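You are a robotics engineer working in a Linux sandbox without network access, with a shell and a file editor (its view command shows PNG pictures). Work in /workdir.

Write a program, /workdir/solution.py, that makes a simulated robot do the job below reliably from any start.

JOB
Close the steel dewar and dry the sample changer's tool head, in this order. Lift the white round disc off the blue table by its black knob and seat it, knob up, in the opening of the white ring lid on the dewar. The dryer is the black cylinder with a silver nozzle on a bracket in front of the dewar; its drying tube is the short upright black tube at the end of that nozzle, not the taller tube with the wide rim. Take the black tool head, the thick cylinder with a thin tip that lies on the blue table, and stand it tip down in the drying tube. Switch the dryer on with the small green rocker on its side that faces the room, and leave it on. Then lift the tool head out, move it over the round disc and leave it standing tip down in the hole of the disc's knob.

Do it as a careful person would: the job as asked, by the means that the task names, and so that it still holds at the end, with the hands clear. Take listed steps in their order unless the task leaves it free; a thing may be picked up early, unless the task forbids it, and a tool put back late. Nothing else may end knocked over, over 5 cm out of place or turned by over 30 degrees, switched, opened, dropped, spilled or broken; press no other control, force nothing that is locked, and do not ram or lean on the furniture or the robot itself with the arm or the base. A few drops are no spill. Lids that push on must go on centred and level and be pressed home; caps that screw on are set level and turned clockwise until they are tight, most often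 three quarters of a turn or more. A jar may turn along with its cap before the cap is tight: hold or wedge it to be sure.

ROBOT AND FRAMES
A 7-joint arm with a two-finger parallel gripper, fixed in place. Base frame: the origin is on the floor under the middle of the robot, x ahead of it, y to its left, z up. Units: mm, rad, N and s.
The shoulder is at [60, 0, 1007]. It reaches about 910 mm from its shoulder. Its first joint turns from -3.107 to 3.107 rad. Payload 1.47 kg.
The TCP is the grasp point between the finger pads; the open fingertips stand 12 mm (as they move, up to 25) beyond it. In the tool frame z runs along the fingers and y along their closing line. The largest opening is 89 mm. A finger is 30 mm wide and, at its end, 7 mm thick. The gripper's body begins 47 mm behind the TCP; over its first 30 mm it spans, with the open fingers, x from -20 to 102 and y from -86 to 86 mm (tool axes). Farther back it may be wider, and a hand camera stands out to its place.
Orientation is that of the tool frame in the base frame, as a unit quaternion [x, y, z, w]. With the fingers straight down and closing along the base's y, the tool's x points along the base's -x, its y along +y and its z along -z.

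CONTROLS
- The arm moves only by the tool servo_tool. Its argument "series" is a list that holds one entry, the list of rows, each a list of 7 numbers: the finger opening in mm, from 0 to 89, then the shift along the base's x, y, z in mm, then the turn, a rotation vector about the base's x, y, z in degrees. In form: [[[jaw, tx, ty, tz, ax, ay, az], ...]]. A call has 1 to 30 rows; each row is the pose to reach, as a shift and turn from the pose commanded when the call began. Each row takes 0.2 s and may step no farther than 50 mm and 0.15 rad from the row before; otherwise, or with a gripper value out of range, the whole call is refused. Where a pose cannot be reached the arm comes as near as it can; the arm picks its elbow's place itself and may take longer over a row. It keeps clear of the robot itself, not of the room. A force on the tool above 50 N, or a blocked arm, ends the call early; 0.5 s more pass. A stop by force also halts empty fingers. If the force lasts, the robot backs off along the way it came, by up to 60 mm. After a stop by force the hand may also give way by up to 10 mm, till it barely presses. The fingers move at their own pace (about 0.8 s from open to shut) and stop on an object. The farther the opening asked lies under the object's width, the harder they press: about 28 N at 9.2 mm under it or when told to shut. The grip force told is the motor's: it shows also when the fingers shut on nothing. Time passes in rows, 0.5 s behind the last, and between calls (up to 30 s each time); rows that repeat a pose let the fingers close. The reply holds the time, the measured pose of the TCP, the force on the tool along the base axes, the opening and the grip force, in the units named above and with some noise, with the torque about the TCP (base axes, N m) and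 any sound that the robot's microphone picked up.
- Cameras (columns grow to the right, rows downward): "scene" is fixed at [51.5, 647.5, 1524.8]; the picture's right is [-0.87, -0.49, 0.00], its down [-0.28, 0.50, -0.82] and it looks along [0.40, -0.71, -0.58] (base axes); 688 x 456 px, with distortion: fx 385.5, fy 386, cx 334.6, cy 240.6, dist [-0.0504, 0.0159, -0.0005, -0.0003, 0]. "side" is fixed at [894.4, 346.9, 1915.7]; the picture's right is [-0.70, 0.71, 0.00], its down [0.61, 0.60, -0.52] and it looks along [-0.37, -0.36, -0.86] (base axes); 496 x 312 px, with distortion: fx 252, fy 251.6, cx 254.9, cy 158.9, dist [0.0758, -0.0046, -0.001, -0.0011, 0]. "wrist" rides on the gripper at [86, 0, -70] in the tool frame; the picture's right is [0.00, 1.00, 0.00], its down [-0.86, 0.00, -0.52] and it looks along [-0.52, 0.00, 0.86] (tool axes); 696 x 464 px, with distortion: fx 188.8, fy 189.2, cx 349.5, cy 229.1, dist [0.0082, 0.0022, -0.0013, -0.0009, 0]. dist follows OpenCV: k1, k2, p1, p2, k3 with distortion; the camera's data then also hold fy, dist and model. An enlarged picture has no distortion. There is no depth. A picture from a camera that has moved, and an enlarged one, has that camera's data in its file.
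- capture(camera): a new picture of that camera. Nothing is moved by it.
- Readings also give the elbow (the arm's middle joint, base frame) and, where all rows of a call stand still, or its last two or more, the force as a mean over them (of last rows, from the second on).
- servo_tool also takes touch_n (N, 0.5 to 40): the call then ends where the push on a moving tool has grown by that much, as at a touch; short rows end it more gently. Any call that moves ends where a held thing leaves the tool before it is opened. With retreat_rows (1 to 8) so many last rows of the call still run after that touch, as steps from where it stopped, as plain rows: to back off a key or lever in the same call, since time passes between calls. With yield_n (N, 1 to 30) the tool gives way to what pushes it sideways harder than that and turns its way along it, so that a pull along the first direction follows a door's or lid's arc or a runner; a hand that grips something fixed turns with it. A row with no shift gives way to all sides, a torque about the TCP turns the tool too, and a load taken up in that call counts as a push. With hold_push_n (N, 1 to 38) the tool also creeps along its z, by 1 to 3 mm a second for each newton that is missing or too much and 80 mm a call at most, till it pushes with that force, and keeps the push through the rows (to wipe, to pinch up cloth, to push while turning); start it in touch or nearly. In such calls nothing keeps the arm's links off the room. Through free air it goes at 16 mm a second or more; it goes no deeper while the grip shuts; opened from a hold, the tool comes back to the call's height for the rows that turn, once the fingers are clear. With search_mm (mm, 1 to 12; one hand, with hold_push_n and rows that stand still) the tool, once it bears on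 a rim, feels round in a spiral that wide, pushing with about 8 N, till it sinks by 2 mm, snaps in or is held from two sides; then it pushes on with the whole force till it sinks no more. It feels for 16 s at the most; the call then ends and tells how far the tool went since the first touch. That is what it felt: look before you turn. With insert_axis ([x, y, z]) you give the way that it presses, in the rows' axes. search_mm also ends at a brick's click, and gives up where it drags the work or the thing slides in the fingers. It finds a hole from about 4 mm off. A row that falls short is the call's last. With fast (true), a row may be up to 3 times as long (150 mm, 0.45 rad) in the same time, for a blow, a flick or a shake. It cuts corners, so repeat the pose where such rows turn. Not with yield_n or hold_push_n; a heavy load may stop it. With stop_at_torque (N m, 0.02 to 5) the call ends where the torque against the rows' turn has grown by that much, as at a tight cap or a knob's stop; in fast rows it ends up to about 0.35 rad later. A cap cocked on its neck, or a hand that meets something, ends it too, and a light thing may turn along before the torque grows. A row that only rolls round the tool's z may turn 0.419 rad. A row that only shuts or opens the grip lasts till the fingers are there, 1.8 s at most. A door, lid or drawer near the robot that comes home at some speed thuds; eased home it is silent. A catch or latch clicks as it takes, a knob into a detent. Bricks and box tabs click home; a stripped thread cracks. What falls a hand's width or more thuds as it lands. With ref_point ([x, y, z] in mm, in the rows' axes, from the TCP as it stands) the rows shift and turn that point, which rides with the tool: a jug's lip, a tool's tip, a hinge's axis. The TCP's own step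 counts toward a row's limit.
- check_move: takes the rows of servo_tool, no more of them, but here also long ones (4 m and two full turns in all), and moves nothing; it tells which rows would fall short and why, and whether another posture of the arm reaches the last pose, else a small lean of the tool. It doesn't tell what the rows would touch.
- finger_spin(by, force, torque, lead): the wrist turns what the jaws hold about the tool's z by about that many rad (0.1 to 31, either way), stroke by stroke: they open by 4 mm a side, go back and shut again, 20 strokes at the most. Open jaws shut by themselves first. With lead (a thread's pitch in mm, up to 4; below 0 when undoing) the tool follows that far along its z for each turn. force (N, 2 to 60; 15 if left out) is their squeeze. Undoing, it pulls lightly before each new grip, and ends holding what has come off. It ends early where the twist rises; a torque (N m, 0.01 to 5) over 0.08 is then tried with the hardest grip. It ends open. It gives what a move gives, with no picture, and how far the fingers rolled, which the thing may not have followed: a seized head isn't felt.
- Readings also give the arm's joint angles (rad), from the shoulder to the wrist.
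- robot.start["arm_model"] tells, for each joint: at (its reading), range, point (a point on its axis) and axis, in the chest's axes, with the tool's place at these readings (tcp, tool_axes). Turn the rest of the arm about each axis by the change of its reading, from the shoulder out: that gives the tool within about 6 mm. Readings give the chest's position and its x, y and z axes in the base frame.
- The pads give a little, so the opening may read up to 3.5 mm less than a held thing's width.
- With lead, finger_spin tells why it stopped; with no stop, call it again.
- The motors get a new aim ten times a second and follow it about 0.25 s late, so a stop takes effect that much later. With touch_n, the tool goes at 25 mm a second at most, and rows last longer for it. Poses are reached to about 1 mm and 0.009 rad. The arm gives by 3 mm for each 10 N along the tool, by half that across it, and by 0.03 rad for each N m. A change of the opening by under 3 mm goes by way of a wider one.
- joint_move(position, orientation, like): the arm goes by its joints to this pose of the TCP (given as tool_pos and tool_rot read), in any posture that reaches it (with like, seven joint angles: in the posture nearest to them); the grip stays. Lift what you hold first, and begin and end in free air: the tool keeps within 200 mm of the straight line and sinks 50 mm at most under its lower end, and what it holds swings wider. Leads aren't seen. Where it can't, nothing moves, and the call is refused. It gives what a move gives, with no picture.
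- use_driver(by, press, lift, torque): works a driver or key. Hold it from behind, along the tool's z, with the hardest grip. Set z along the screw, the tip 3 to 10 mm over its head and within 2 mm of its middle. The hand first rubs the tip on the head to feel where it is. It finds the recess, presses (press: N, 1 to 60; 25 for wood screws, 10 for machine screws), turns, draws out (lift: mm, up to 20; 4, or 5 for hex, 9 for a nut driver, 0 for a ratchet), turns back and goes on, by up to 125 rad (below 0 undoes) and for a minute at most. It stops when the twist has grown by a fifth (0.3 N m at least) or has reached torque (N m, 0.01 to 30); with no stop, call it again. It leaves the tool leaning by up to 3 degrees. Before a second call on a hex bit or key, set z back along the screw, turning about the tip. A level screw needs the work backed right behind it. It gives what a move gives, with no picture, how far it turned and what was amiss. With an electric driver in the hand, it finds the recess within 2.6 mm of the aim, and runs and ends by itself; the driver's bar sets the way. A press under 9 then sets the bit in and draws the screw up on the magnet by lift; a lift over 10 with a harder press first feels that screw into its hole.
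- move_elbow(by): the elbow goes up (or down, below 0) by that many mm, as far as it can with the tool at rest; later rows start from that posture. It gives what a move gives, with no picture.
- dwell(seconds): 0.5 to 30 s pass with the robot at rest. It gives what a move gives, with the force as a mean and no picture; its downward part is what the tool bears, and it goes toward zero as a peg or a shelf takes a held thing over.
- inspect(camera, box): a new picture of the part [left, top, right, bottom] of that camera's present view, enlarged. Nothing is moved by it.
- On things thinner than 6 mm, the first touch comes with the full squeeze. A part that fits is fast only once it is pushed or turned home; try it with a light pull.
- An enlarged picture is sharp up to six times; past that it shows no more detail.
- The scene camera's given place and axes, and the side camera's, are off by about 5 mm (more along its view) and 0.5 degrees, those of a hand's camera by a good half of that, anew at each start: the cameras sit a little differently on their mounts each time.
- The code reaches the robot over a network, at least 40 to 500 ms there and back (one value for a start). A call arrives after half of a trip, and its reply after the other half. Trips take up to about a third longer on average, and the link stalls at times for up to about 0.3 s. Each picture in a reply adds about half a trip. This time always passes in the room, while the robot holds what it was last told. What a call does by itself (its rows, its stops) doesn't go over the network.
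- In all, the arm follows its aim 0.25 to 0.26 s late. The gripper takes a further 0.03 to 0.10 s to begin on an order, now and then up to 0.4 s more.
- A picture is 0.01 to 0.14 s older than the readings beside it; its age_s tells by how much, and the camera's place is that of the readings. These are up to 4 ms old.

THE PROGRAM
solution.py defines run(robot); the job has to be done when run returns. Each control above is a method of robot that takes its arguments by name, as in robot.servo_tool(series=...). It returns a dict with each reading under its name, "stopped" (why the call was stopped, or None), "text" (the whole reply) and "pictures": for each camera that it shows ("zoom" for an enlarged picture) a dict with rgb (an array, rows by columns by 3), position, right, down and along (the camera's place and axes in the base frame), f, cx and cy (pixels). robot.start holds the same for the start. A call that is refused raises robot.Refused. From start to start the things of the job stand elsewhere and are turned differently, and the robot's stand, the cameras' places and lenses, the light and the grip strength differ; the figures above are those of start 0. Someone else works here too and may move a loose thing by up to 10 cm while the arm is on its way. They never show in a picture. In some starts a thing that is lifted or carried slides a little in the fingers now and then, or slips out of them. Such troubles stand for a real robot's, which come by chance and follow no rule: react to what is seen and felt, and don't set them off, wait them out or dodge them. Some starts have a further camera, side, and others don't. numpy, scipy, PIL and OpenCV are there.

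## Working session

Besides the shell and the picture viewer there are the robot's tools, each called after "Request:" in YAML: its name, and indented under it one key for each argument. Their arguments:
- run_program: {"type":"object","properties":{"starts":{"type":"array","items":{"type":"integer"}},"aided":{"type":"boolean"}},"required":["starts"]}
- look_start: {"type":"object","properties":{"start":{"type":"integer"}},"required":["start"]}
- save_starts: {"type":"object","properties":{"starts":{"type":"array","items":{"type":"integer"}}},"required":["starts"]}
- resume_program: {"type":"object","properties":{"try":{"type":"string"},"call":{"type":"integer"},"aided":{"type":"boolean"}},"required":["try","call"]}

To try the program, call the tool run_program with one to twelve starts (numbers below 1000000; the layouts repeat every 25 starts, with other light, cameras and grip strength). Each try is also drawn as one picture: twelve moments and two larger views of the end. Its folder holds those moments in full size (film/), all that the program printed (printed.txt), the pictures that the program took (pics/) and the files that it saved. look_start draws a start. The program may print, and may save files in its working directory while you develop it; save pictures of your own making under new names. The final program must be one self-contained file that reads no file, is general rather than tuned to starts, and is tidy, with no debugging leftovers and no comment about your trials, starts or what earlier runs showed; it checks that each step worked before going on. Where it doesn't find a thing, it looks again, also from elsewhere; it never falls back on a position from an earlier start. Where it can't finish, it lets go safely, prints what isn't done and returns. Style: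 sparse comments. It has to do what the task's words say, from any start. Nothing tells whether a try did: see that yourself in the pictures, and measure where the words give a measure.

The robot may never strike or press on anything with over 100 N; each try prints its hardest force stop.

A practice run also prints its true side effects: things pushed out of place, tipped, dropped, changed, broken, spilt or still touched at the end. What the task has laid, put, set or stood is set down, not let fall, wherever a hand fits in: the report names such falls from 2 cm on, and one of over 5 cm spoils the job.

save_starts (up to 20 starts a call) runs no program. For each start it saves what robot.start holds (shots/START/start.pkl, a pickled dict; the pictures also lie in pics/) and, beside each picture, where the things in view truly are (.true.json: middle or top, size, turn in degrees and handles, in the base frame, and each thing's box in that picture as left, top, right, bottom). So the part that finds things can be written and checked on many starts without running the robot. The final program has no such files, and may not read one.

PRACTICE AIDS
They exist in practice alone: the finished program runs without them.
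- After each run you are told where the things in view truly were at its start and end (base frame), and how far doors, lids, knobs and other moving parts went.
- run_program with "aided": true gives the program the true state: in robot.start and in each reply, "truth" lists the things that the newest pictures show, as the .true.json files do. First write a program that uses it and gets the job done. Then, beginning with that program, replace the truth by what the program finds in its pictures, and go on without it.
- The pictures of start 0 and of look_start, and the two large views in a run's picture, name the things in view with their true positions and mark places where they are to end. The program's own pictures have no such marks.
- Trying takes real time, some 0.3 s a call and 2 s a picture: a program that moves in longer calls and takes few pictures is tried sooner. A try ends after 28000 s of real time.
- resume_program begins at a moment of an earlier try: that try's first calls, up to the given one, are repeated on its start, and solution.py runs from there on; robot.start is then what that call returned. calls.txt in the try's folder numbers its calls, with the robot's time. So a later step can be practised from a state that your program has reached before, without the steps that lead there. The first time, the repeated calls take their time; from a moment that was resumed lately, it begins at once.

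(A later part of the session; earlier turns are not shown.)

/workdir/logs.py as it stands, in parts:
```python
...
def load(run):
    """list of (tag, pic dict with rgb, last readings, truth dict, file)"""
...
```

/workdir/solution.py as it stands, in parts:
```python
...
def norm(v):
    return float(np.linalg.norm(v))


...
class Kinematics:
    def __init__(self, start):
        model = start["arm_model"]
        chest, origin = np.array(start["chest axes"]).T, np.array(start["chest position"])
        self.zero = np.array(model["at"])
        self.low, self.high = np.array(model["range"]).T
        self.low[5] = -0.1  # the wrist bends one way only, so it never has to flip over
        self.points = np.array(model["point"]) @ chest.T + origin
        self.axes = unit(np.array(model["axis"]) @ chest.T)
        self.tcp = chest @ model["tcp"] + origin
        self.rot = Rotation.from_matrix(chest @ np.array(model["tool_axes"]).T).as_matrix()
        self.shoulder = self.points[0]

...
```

View /workdir/v/m.png

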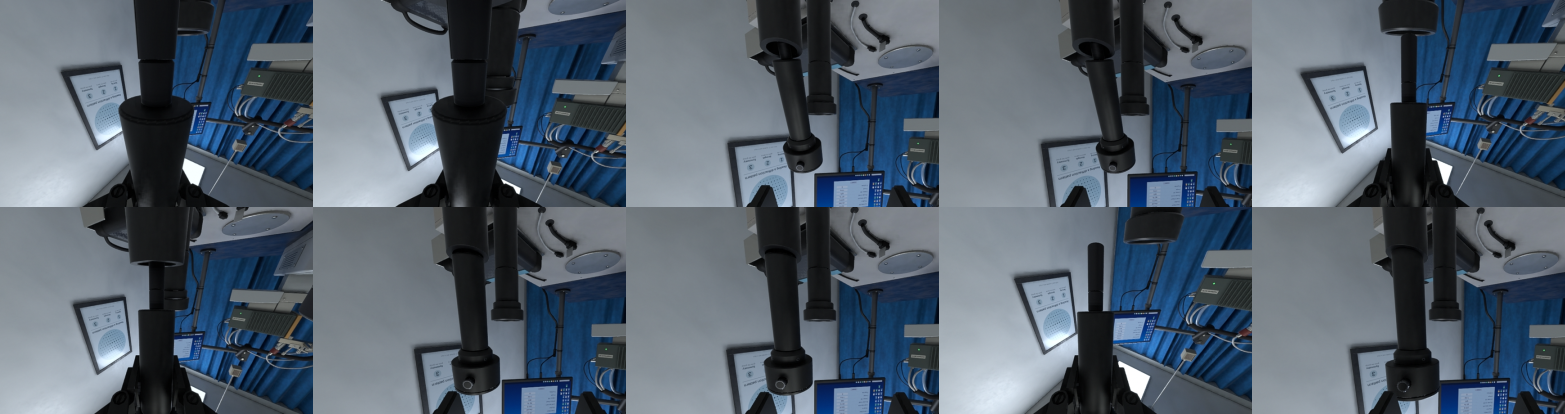

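Request:
run_program:
  starts: [20001,21103,22205,23307,24409,25511,26613,27715,28817,29919,31021,32123]
  aided: false

```text
start 20001: the program ran to its end; ended at 338 s after 152 calls; force stops 0; side effects: none; picture: runs/075_start20001/film.png
truly, at the start (base frame, mm): round disc middle [693.0, 152.0, 815.0], turned -105.0 degrees; ring lid seat top [679.0, -168.0, 1008.0], turned -90.0 degrees; tool head middle [652.0, 472.0, 825.0], turned -90.0 degrees; drying tube top [435.0, -554.0, 882.0], turned -90.0 degrees; dryer switch middle [397.0, -398.0, 863.0], turned to 12.0 degrees (shut 12.0, open -12.0); disc port top [693.0, 152.0, 786.0], turned -105.0 degrees; ring lid middle [679.0, -168.0, 1005.0], turned -90.0 degrees
truly, at the end (base frame, mm): round disc middle [678.0, -168.0, 1023.0], turned 169.0 degrees; ring lid seat top [679.0, -168.0, 1008.0], turned -90.0 degrees; tool head middle [672.0, -171.0, 1086.0], turned 16.0 degrees; drying tube top [435.0, -554.0, 882.0], turned -90.0 degrees; disc port top [678.0, -168.0, 994.0], turned 169.0 degrees; ring lid middle [679.0, -168.0, 1005.0], turned -90.0 degrees; cream cable tag middle [668.0, -4.0, 834.0], turned to -0.0 degrees (shut -70.0, open 70.0); yellow cable tag middle [681.0, 2.0, 825.0], turned to 0.0 degrees (shut -70.0, open 70.0)
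truly, parts that move: dryer switch turns from 12 (shut) to -12 (open) degrees: 12 at the start, -12 to 12 on the way, -12 at the end; cream cable tag turns from -70 (shut) to 70 (open) degrees: -0 at the start, -0 to -0 on the way, -0 at the end; yellow cable tag turns from -70 (shut) to 70 (open) degrees: 0 at the start, 0 to 0 on the way, 0 at the end; red stop button slides from 0 (shut) to 5 (open) mm: 0 at the start, 0 to 0 on the way, 0 at the end; right mirror knob turns from -150 (shut) to 150 (open) degrees: 40 at the start, 40 to 40 on the way, 40 at the end; left mirror knob turns from -150 (shut) to 150 (open) degrees: 0 at the start, 0 to 0 on the way, 0 at the end; goniometer turntable turns from -16 (shut) to 16 (open) degrees: 0 at the start, 0 to 0 on the way, 0 at the end; scan button slides from 0 (shut) to 3 (open) mm: -0 at the start, -0 to -0 on the way, -0 at the end
Trying to seat the disc in the lid: the knob is not between the fingers.
The dewar is closed, the dryer is on and the tool head stands in the disc's knob.

start 21103: the program ran to its end; ended at 291 s after 139 calls; force stops 0; side effects: none; picture: runs/075_start21103/film.png
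truly, at the start (base frame, mm): round disc middle [284.0, 557.0, 815.0], turned -121.0 degrees; ring lid seat top [493.0, 326.0, 1008.0], turned -45.0 degrees; tool head middle [21.0, 760.0, 825.0], turned -45.0 degrees; drying tube top [593.0, -119.0, 882.0], turned -45.0 degrees; disc port top [284.0, 557.0, 786.0], turned -121.0 degrees; ring lid middle [493.0, 326.0, 1005.0], turned -45.0 degrees
truly, at the end (base frame, mm): round disc middle [493.0, 327.0, 1023.0], turned 158.0 degrees; ring lid seat top [493.0, 326.0, 1008.0], turned -45.0 degrees; tool head middle [491.0, 320.0, 1086.0], turned 68.0 degrees; drying tube top [593.0, -119.0, 882.0], turned -45.0 degrees; disc port top [493.0, 327.0, 994.0], turned 158.0 degrees; ring lid middle [493.0, 326.0, 1005.0], turned -45.0 degrees; blue sample puck middle [565.0, 305.0, 862.0], turned -45.0 degrees
truly, parts that move: dryer switch turns from 12 (shut) to -12 (open) degrees: 12 at the start, -12 to 12 on the way, -12 at the end; red stop button slides from 0 (shut) to 5 (open) mm: 0 at the start, 0 to 0 on the way, 0 at the end; right mirror knob turns from -150 (shut) to 150 (open) degrees: 40 at the start, 40 to 40 on the way, 40 at the end; left mirror knob turns from -150 (shut) to 150 (open) degrees: 0 at the start, 0 to 0 on the way, 0 at the end; yellow cable tag turns from -70 (shut) to 70 (open) degrees: 0 at the start, 0 to 0 on the way, 0 at the end; cream cable tag turns from -70 (shut) to 70 (open) degrees: -0 at the start, -0 to -0 on the way, -0 at the end; goniometer turntable turns from -16 (shut) to 16 (open) degrees: 0 at the start, 0 to 0 on the way, 0 at the end; scan button slides from 0 (shut) to 3 (open) mm: -0 at the start, -0 to -0 on the way, -0 at the end
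The dewar is closed, the dryer is on and the tool head stands in the disc's knob.

start 22205: the program ran to its end; ended at 331 s after 168 calls; force stops 0; side effects: none; picture: runs/075_start22205/film.png
truly, at the start (base frame, mm): round disc middle [332.0, 603.0, 815.0], turned 52.0 degrees; ring lid seat top [528.0, 362.0, 1008.0], turned -45.0 degrees; tool head middle [56.0, 795.0, 825.0], turned -45.0 degrees; drying tube top [628.0, -84.0, 882.0], turned -45.0 degrees; dryer switch middle [491.0, 0.0, 863.0], turned to 12.0 degrees (shut 12.0, open -12.0); disc port top [332.0, 603.0, 786.0], turned 52.0 degrees; ring lid middle [528.0, 362.0, 1005.0], turned -45.0 degrees
truly, at the end (base frame, mm): round disc middle [528.0, 361.0, 1023.0], turned -32.0 degrees; ring lid seat top [528.0, 361.0, 1008.0], turned -45.0 degrees; tool head middle [525.0, 355.0, 1086.0], turned 69.0 degrees; drying tube top [628.0, -84.0, 882.0], turned -45.0 degrees; dryer switch middle [491.0, 0.0, 863.0], turned to -12.0 degrees (shut 12.0, open -12.0); disc port top [528.0, 361.0, 994.0], turned -32.0 degrees; ring lid middle [528.0, 361.0, 1005.0], turned -45.0 degrees
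truly, parts that move: dryer switch turns from 12 (shut) to -12 (open) degrees: 12 at the start, -12 to 12 on the way, -12 at the end; red stop button slides from 0 (shut) to 5 (open) mm: 0 at the start, 0 to 0 on the way, 0 at the end; right mirror knob turns from -150 (shut) to 150 (open) degrees: 40 at the start, 40 to 40 on the way, 40 at the end; left mirror knob turns from -150 (shut) to 150 (open) degrees: 0 at the start, 0 to 0 on the way, 0 at the end; yellow cable tag turns from -70 (shut) to 70 (open) degrees: 0 at the start, 0 to 0 on the way, 0 at the end; cream cable tag turns from -70 (shut) to 70 (open) degrees: -0 at the start, -0 to -0 on the way, -0 at the end; goniometer turntable turns from -16 (shut) to 16 (open) degrees: 0 at the start, 0 to 0 on the way, 0 at the end; scan button slides from 0 (shut) to 3 (open) mm: -0 at the start, -0 to -0 on the way, -0 at the end
Trying to stand the tool head in the drying tube: the tool head does not stand upright in the hole.
The dewar is closed, the dryer is on and the tool head stands in the disc's knob.

start 23307: the program ran to its end; ended at 284 s after 138 calls; force stops 0; side effects: none; picture: runs/075_start23307/film.png
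truly, at the start (base frame, mm): round disc middle [615.0, 272.0, 815.0], turned 84.0 degrees; ring lid seat top [629.0, -168.0, 1008.0], turned -90.0 degrees; tool head middle [602.0, 472.0, 825.0], turned -90.0 degrees; drying tube top [385.0, -554.0, 882.0], turned -90.0 degrees; dryer switch middle [347.0, -398.0, 863.0], turned to 12.0 degrees (shut 12.0, open -12.0); disc port top [615.0, 272.0, 786.0], turned 84.0 degrees
truly, at the end (base frame, mm): round disc middle [629.0, -168.0, 1023.0], turned -8.0 degrees; ring lid seat top [629.0, -168.0, 1008.0], turned -90.0 degrees; tool head middle [621.0, -170.0, 1086.0], turned 15.0 degrees; drying tube top [385.0, -554.0, 882.0], turned -90.0 degrees; dryer switch middle [347.0, -398.0, 863.0], turned to -12.0 degrees (shut 12.0, open -12.0); disc port top [629.0, -168.0, 994.0], turned -8.0 degrees; ring lid middle [629.0, -168.0, 1005.0], turned -90.0 degrees; yellow cable tag middle [631.0, 2.0, 825.0], turned to 0.0 degrees (shut -70.0, open 70.0)
truly, parts that move: dryer switch turns from 12 (shut) to -12 (open) degrees: 12 at the start, -12 to 12 on the way, -12 at the end; yellow cable tag turns from -70 (shut) to 70 (open) degrees: 0 at the start, 0 to 0 on the way, 0 at the end; red stop button slides from 0 (shut) to 5 (open) mm: 0 at the start, 0 to 0 on the way, 0 at the end; goniometer turntable turns from -16 (shut) to 16 (open) degrees: 0 at the start, 0 to 0 on the way, 0 at the end; right mirror knob turns from -150 (shut) to 150 (open) degrees: 40 at the start, 40 to 40 on the way, 40 at the end; left mirror knob turns from -150 (shut) to 150 (open) degrees: 0 at the start, 0 to 0 on the way, 0 at the end; cream cable tag turns from -70 (shut) to 70 (open) degrees: -0 at the start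, -0 to -0 on the way, -0 at the end; scan button slides from 0 (shut) to 3 (open) mm: -0 at the start, -0 to -0 on the way, -0 at the end
The dewar is closed, the dryer is on and the tool head stands in the disc's knob.

start 24409: the program ran to its end; ended at 267 s after 138 calls; force stops 0; side effects: none; picture: runs/075_start24409/film.png
truly, at the start (base frame, mm): round disc middle [271.0, 550.0, 815.0], turned 157.0 degrees; ring lid seat top [528.0, 291.0, 1008.0], turned -45.0 degrees; tool head middle [56.0, 724.0, 825.0], turned -45.0 degrees; drying tube top [628.0, -154.0, 882.0], turned -45.0 degrees; disc port top [271.0, 550.0, 786.0], turned 157.0 degrees; ring lid middle [528.0, 291.0, 1005.0], turned -45.0 degrees
truly, at the end (base frame, mm): round disc middle [529.0, 290.0, 1023.0], turned 67.0 degrees; ring lid seat top [528.0, 291.0, 1008.0], turned -45.0 degrees; tool head middle [526.0, 284.0, 1086.0], turned 63.0 degrees; drying tube top [628.0, -154.0, 882.0], turned -45.0 degrees; disc port top [529.0, 290.0, 994.0], turned 67.0 degrees; ring lid middle [528.0, 291.0, 1005.0], turned -45.0 degrees
truly, parts that move: dryer switch turns from 12 (shut) to -12 (open) degrees: 12 at the start, -12 to 12 on the way, -12 at the end; red stop button slides from 0 (shut) to 5 (open) mm: 0 at the start, 0 to 0 on the way, 0 at the end; right mirror knob turns from -150 (shut) to 150 (open) degrees: 40 at the start, 40 to 40 on the way, 40 at the end; left mirror knob turns from -150 (shut) to 150 (open) degrees: 0 at the start, 0 to 0 on the way, 0 at the end; cream cable tag turns from -70 (shut) to 70 (open) degrees: -0 at the start, -0 to -0 on the way, -0 at the end; yellow cable tag turns from -70 (shut)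 to 70 (open) degrees: 0 at the start, 0 to 0 on the way, 0 at the end; goniometer turntable turns from -16 (shut) to 16 (open) degrees: 0 at the start, 0 to 0 on the way, 0 at the end; scan button slides from 0 (shut) to 3 (open) mm: -0 at the start, -0 to -0 on the way, -0 at the end
The dewar is closed, the dryer is on and the tool head stands in the disc's knob.

start 25511: the program ran to its end; ended at 297 s after 153 calls; force stops 0; side effects: none; picture: runs/075_start25511/film.png
truly, at the start (base frame, mm): round disc middle [647.0, 237.0, 815.0], turned -177.0 degrees; ring lid seat top [629.0, -168.0, 1008.0], turned -90.0 degrees; tool head middle [602.0, 472.0, 825.0], turned -90.0 degrees; drying tube top [385.0, -554.0, 882.0], turned -90.0 degrees; dryer switch middle [347.0, -398.0, 863.0], turned to 12.0 degrees (shut 12.0, open -12.0); disc port top [647.0, 237.0, 786.0], turned -177.0 degrees; ring lid middle [629.0, -168.0, 1005.0], turned -90.0 degrees
truly, at the end (base frame, mm): round disc middle [628.0, -169.0, 1023.0], turned 96.0 degrees; ring lid seat top [629.0, -168.0, 1008.0], turned -90.0 degrees; tool head middle [622.0, -170.0, 1086.0], turned 16.0 degrees; drying tube top [385.0, -554.0, 882.0], turned -90.0 degrees; dryer switch middle [347.0, -398.0, 863.0], turned to -12.0 degrees (shut 12.0, open -12.0); disc port top [628.0, -169.0, 994.0], turned 96.0 degrees; ring lid middle [629.0, -168.0, 1005.0], turned -90.0 degrees; yellow cable tag middle [631.0, 2.0, 825.0], turned to 0.0 degrees (shut -70.0, open 70.0)
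truly, parts that move: dryer switch turns from 12 (shut) to -12 (open) degrees: 12 at the start, -12 to 12 on the way, -12 at the end; yellow cable tag turns from -70 (shut) to 70 (open) degrees: 0 at the start, 0 to 0 on the way, 0 at the end; red stop button slides from 0 (shut) to 5 (open) mm: 0 at the start, 0 to 0 on the way, 0 at the end; goniometer turntable turns from -16 (shut) to 16 (open) degrees: 0 at the start, 0 to 0 on the way, 0 at the end; left mirror knob turns from -150 (shut) to 150 (open) degrees: 0 at the start, 0 to 0 on the way, 0 at the end; right mirror knob turns from -150 (shut) to 150 (open) degrees: 40 at the start, 40 to 40 on the way, 40 at the end; cream cable tag turns from -70 (shut) to 70 (open) degrees: -0 at the start, -0 to -0 on the way, -0 at the end; scan button slides from 0 (shut) to 3 (open) mm: -0 at the start, -0 to -0 on the way, -0 at the end
Trying to seat the disc in the lid: the knob is not between the fingers.
The dewar is closed, the dryer is on and the tool head stands in the disc's knob.

start 26613: the program ran to its end; ended at 297 s after 137 calls; force stops 0; side effects: none; picture: runs/075_start26613/film.png
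truly, at the start (base frame, mm): round disc middle [605.0, 170.0, 815.0], turned -171.0 degrees; ring lid seat top [629.0, -218.0, 1008.0], turned -90.0 degrees; tool head middle [602.0, 422.0, 825.0], turned -90.0 degrees; drying tube top [385.0, -603.0, 882.0], turned -90.0 degrees; dryer switch middle [347.0, -447.0, 863.0], turned to 12.0 degrees (shut 12.0, open -12.0); disc port top [605.0, 170.0, 786.0], turned -171.0 degrees; ring lid middle [629.0, -218.0, 1005.0], turned -90.0 degrees
truly, at the end (base frame, mm): round disc middle [628.0, -218.0, 1023.0], turned 96.0 degrees; ring lid seat top [629.0, -218.0, 1008.0], turned -90.0 degrees; tool head middle [621.0, -220.0, 1086.0], turned 11.0 degrees; drying tube top [385.0, -603.0, 882.0], turned -90.0 degrees; disc port top [628.0, -218.0, 994.0], turned 96.0 degrees; ring lid middle [629.0, -218.0, 1005.0], turned -90.0 degrees; blue sample puck middle [665.0, -284.0, 862.0], turned -90.0 degrees; cream cable tag middle [618.0, -54.0, 834.0], turned to -0.0 degrees (shut -70.0, open 70.0); yellow cable tag middle [631.0, -48.0, 825.0], turned to 0.0 degrees (shut -70.0, open 70.0)
truly, parts that move: dryer switch turns from 12 (shut) to -12 (open) degrees: 12 at the start, -12 to 12 on the way, -12 at the end; cream cable tag turns from -70 (shut) to 70 (open) degrees: -0 at the start, -0 to -0 on the way, -0 at the end; yellow cable tag turns from -70 (shut) to 70 (open) degrees: 0 at the start, 0 to 0 on the way, 0 at the end; red stop button slides from 0 (shut) to 5 (open) mm: 0 at the start, 0 to 0 on the way, 0 at the end; left mirror knob turns from -150 (shut) to 150 (open) degrees: 0 at the start, 0 to 0 on the way, 0 at the end; right mirror knob turns from -150 (shut) to 150 (open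) degrees: 40 at the start, 40 to 40 on the way, 40 at the end; goniometer turntable turns from -16 (shut) to 16 (open) degrees: 0 at the start, 0 to 0 on the way, 0 at the end; scan button slides from 0 (shut) to 3 (open) mm: -0 at the start, -0 to -0 on the way, -0 at the end
The dewar is closed, the dryer is on and the tool head stands in the disc's knob.

start 27715: the program ran to its end; ended at 298 s after 138 calls; force stops 0; side effects: none; picture: runs/075_start27715/film.png
truly, at the start (base frame, mm): round disc middle [219.0, 515.0, 815.0], turned -140.0 degrees; ring lid seat top [493.0, 255.0, 1008.0], turned -45.0 degrees; tool head middle [21.0, 689.0, 825.0], turned -45.0 degrees; drying tube top [593.0, -190.0, 882.0], turned -45.0 degrees; disc port top [219.0, 515.0, 786.0], turned -140.0 degrees; ring lid middle [493.0, 255.0, 1005.0], turned -45.0 degrees
truly, at the end (base frame, mm): round disc middle [493.0, 256.0, 1023.0], turned 129.0 degrees; ring lid seat top [493.0, 255.0, 1008.0], turned -45.0 degrees; tool head middle [489.0, 251.0, 1086.0], turned 61.0 degrees; drying tube top [593.0, -190.0, 882.0], turned -45.0 degrees; disc port top [493.0, 256.0, 994.0], turned 129.0 degrees; ring lid middle [493.0, 255.0, 1005.0], turned -45.0 degrees; yellow cable tag middle [374.0, 378.0, 825.0], turned to 0.0 degrees (shut -70.0, open 70.0)
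truly, parts that move: yellow cable tag turns from -70 (shut) to 70 (open) degrees: 0 at the start, 0 to 0 on the way, 0 at the end; dryer switch turns from 12 (shut) to -12 (open) degrees: 12 at the start, -12 to 12 on the way, -12 at the end; red stop button slides from 0 (shut) to 5 (open) mm: 0 at the start, 0 to 0 on the way, 0 at the end; goniometer turntable turns from -16 (shut) to 16 (open) degrees: 0 at the start, 0 to 0 on the way, 0 at the end; right mirror knob turns from -150 (shut) to 150 (open) degrees: 40 at the start, 40 to 40 on the way, 40 at the end; left mirror knob turns from -150 (shut) to 150 (open) degrees: 0 at the start, 0 to 0 on the way, 0 at the end; cream cable tag turns from -70 (shut) to 70 (open) degrees: -0 at the start, -0 to -0 on the way, -0 at the end; scan button slides from 0 (shut) to 3 (open) mm: -0 at the start, -0 to -0 on the way, -0 at the end
The dewar is closed, the dryer is on and the tool head stands in the disc's knob.

start 28817: the program ran to its end; ended at 361 s after 159 calls; force stops 0; side effects: none; picture: runs/075_start28817/film.png
truly, at the start (base frame, mm): round disc middle [641.0, 151.0, 815.0], turned -13.0 degrees; ring lid seat top [629.0, -168.0, 1008.0], turned -90.0 degrees; tool head middle [602.0, 472.0, 825.0], turned -90.0 degrees; drying tube top [385.0, -554.0, 882.0], turned -90.0 degrees; dryer switch middle [347.0, -398.0, 863.0], turned to 12.0 degrees (shut 12.0, open -12.0); disc port top [641.0, 151.0, 786.0], turned -13.0 degrees; ring lid middle [629.0, -168.0, 1005.0], turned -90.0 degrees
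truly, at the end (base frame, mm): round disc middle [628.0, -171.0, 1023.0], turned -97.0 degrees; ring lid seat top [629.0, -171.0, 1008.0], turned -90.0 degrees; tool head middle [620.0, -172.0, 1086.0], turned 14.0 degrees; drying tube top [385.0, -554.0, 882.0], turned -90.0 degrees; disc port top [628.0, -171.0, 994.0], turned -97.0 degrees; ring lid middle [629.0, -171.0, 1005.0], turned -90.0 degrees; cream cable tag middle [618.0, -4.0, 834.0], turned to -0.0 degrees (shut -70.0, open 70.0); yellow cable tag middle [631.0, 2.0, 825.0], turned to 0.0 degrees (shut -70.0, open 70.0)
truly, parts that move: dryer switch turns from 12 (shut) to -12 (open) degrees: 12 at the start, -12 to 12 on the way, -12 at the end; cream cable tag turns from -70 (shut) to 70 (open) degrees: -0 at the start, -0 to -0 on the way, -0 at the end; yellow cable tag turns from -70 (shut) to 70 (open) degrees: 0 at the start, 0 to 0 on the way, 0 at the end; red stop button slides from 0 (shut) to 5 (open) mm: 0 at the start, 0 to 0 on the way, 0 at the end; right mirror knob turns from -150 (shut) to 150 (open) degrees: 40 at the start, 40 to 40 on the way, 40 at the end; left mirror knob turns from -150 (shut) to 150 (open) degrees: 0 at the start, 0 to 0 on the way, 0 at the end; goniometer turntable turns from -16 (shut) to 16 (open) degrees: 0 at the start, 0 to 0 on the way, 0 at the end; scan button slides from 0 (shut) to 3 (open) mm: -0 at the start, -0 to -0 on the way, -0 at the end
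Trying to seat the disc in the lid: the knob slid in the fingers.
The dewar is closed, the dryer is on and the tool head stands in the disc's knob.

start 29919: the program ran to its end; ended at 337 s after 172 calls; force stops 0; side effects: none; picture: runs/075_start29919/film.png
truly, at the start (base frame, mm): round disc middle [451.0, 119.0, 815.0], turned 174.0 degrees; ring lid seat top [429.0, -268.0, 1008.0], turned -90.0 degrees; tool head middle [402.0, 372.0, 825.0], turned -90.0 degrees; drying tube top [185.0, -654.0, 882.0], turned -90.0 degrees; dryer switch middle [147.0, -498.0, 863.0], turned to 12.0 degrees (shut 12.0, open -12.0); disc port top [451.0, 119.0, 786.0], turned 174.0 degrees; ring lid middle [429.0, -268.0, 1005.0], turned -90.0 degrees; blue sample puck middle [465.0, -334.0, 862.0], turned -90.0 degrees
truly, at the end (base frame, mm): round disc middle [429.0, -269.0, 1023.0], turned 82.0 degrees; ring lid seat top [429.0, -269.0, 1008.0], turned -91.0 degrees; tool head middle [424.0, -268.0, 1086.0], turned -5.0 degrees; drying tube top [185.0, -654.0, 882.0], turned -90.0 degrees; disc port top [429.0, -269.0, 994.0], turned 82.0 degrees; ring lid middle [429.0, -269.0, 1005.0], turned -91.0 degrees; yellow cable tag middle [431.0, -98.0, 825.0], turned to 0.0 degrees (shut -70.0, open 70.0); small spot lamp middle [648.0, -66.0, 943.0], turned -90.0 degrees
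truly, parts that move: dryer switch turns from 12 (shut) to -12 (open) degrees: 12 at the start, -12 to 12 on the way, -12 at the end; yellow cable tag turns from -70 (shut) to 70 (open) degrees: 0 at the start, 0 to 0 on the way, 0 at the end; red stop button slides from 0 (shut) to 5 (open) mm: 0 at the start, 0 to 0 on the way, 0 at the end; goniometer turntable turns from -16 (shut) to 16 (open) degrees: 0 at the start, 0 to 0 on the way, 0 at the end; right mirror knob turns from -150 (shut) to 150 (open) degrees: 40 at the start, 40 to 40 on the way, 40 at the end; left mirror knob turns from -150 (shut) to 150 (open) degrees: 0 at the start, 0 to 0 on the way, 0 at the end; cream cable tag turns from -70 (shut) to 70 (open) degrees: -0 at the start, -0 to -0 on the way, -0 at the end; scan button slides from 0 (shut) to 3 (open) mm: -0 at the start, -0 to -0 on the way, -0 at the end
Trying to seat the disc in the lid: the knob slid in the fingers.
Trying to stand the tool head in the knob: the tool head's tip missed the hole.
The dewar is closed, the dryer is on and the tool head stands in the disc's knob.

start 31021: the program ran to its end; ended at 299 s after 137 calls; force stops 0; side effects: none; picture: runs/075_start31021/film.png
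truly, at the start (base frame, mm): round disc middle [642.0, 160.0, 815.0], turned 177.0 degrees; ring lid seat top [629.0, -218.0, 1008.0], turned -90.0 degrees; tool head middle [602.0, 422.0, 825.0], turned -90.0 degrees; drying tube top [385.0, -603.0, 882.0], turned -90.0 degrees; disc port top [642.0, 160.0, 786.0], turned 177.0 degrees
truly, at the end (base frame, mm): round disc middle [628.0, -218.0, 1023.0], turned 89.0 degrees; ring lid seat top [629.0, -218.0, 1008.0], turned -90.0 degrees; tool head middle [622.0, -219.0, 1086.0], turned 10.0 degrees; drying tube top [385.0, -603.0, 882.0], turned -90.0 degrees; disc port top [628.0, -218.0, 994.0], turned 89.0 degrees; ring lid middle [629.0, -218.0, 1005.0], turned -90.0 degrees; blue sample puck middle [665.0, -284.0, 862.0], turned -90.0 degrees
truly, parts that move: dryer switch turns from 12 (shut) to -12 (open) degrees: 12 at the start, -12 to 12 on the way, -12 at the end; red stop button slides from 0 (shut) to 5 (open) mm: 0 at the start, 0 to 0 on the way, 0 at the end; goniometer turntable turns from -16 (shut) to 16 (open) degrees: 0 at the start, 0 to 0 on the way, 0 at the end; right mirror knob turns from -150 (shut) to 150 (open) degrees: 40 at the start, 40 to 40 on the way, 40 at the end; left mirror knob turns from -150 (shut) to 150 (open) degrees: 0 at the start, 0 to 0 on the way, 0 at the end; cream cable tag turns from -70 (shut) to 70 (open) degrees: -0 at the start, -0 to -0 on the way, -0 at the end; yellow cable tag turns from -70 (shut) to 70 (open) degrees: 0 at the start, 0 to 0 on the way, 0 at the end; scan button slides from 0 (shut) to 3 (open) mm: -0 at the start, -0 to -0 on the way, -0 at the end
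The dewar is closed, the dryer is on and the tool head stands in the disc's knob.

start 32123: the program ran to its end; ended at 293 s after 148 calls; force stops 0; side effects: none; picture: runs/075_start32123/film.png
truly, at the start (base frame, mm): round disc middle [684.0, 252.0, 815.0], turned -7.0 degrees; ring lid seat top [679.0, -168.0, 1008.0], turned -90.0 degrees; tool head middle [652.0, 472.0, 825.0], turned -90.0 degrees; drying tube top [435.0, -553.0, 882.0], turned -90.0 degrees; dryer switch middle [397.0, -397.0, 863.0], turned to 12.0 degrees (shut 12.0, open -12.0); disc port top [684.0, 252.0, 786.0], turned -7.0 degrees
truly, at the end (base frame, mm): round disc middle [678.0, -168.0, 1023.0], turned -97.0 degrees; ring lid seat top [679.0, -168.0, 1008.0], turned -90.0 degrees; tool head middle [671.0, -170.0, 1086.0], turned 16.0 degrees; drying tube top [435.0, -553.0, 882.0], turned -90.0 degrees; disc port top [678.0, -168.0, 994.0], turned -97.0 degrees; ring lid middle [679.0, -168.0, 1005.0], turned -90.0 degrees; blue sample puck middle [715.0, -234.0, 862.0], turned -90.0 degrees; yellow cable tag middle [681.0, 2.0, 825.0], turned to 0.0 degrees (shut -70.0, open 70.0)
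truly, parts that move: dryer switch turns from 12 (shut) to -12 (open) degrees: 12 at the start, -12 to 12 on the way, -12 at the end; yellow cable tag turns from -70 (shut) to 70 (open) degrees: 0 at the start, 0 to 0 on the way, 0 at the end; red stop button slides from 0 (shut) to 5 (open) mm: 0 at the start, 0 to 0 on the way, 0 at the end; left mirror knob turns from -150 (shut) to 150 (open) degrees: 0 at the start, 0 to 0 on the way, 0 at the end; right mirror knob turns from -150 (shut) to 150 (open) degrees: 40 at the start, 40 to 40 on the way, 40 at the end; cream cable tag turns from -70 (shut) to 70 (open) degrees: -0 at the start, -0 to -0 on the way, -0 at the end; goniometer turntable turns from -16 (shut) to 16 (open) degrees: 0 at the start, 0 to 0 on the way, 0 at the end; scan button slides from 0 (shut) to 3 (open) mm: -0 at the start, -0 to -0 on the way, -0 at the end
Trying to stand the tool head in the knob: the tool head's tip missed the hole.
The dewar is closed, the dryer is on and the tool head stands in the disc's knob.
```

```bash
cd /workdir; cat > t79.py <<'E'
import glob,json,cv2,numpy as np
A=[];B=[]
for run in sorted(glob.glob('runs/07[45]_*')):
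    Z=sorted(glob.glob(run+'/pics/*_zoom.png'))
    pos=[np.array(json.load(open(z[:-4]+'.json'))['position']) for z in Z]
    k=max(i for i,p in enumerate(pos) if np.linalg.norm(p-pos[-1])>300)
    for L,z in ((A,Z[k]),(B,Z[-1])):
        im=cv2.imread(z)[::-1,::-1]; h,w=im.shape[:2]; im=cv2.resize(im[:,w//4:3*w//4],(130,174)); im=(255*(im/255.)**0.7).astype(np.uint8)
        cv2.putText(im,run.split('start')[1],(2,12),0,0.42,(0,255,255),1); L.append(im)
cv2.imwrite('v/m.png',np.vstack([np.hstack(L[i:i+12]) for L in (A,B) for i in (0,12)]))
E
python3 t79.py; cat runs/07[45]_*/printed.txt | grep Trying | cut -c1-95 | sort | uniq -c; grep -l Trying runs/07[45]_*/printed.txt | wc -l; cmp solution.py runs/075_start32123/solution.py && cmp solution.py runs/074_start1000/solution.py && echo same file
```

```text
      1 Trying to seat the disc in the lid: a move was stopped: stopped in row 5: the held thing left t
      1 Trying to seat the disc in the lid: a move was stopped: stopped in row 7: the held thing left t
      1 Trying to seat the disc in the lid: the disc did not get over the flange.
      4 Trying to seat the disc in the lid: the knob is not between the fingers.
      3 Trying to seat the disc in the lid: the knob slid in the fingers.
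      3 Trying to stand the tool head in the drying tube: the tool head does not stand upright in the h
      4 Trying to stand the tool head in the knob: the tool head's tip missed the hole.
11
same file
```

View /workdir/v/m.png

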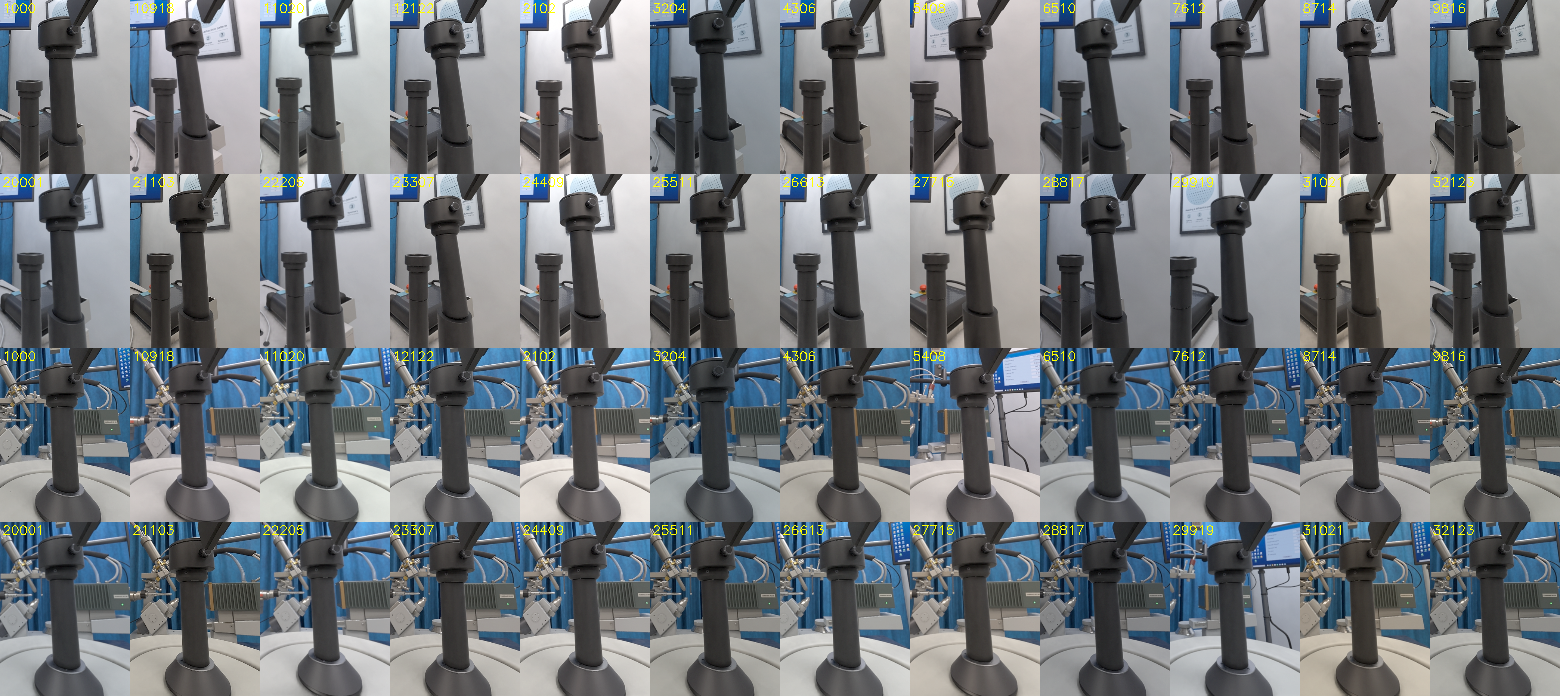

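```bash
cd /workdir && cmp solution.py solution_v10.py && echo identical && wc -l solution.py && python3 -c "import ast;ast.parse(open('solution.py').read());print('parses')" && grep -nE "open\(|truth|\.json|pickle|imwrite|np\.(load|save)" solution.py; echo "grep done"
```

```text
identical
991 solution.py
parses
grep done
```

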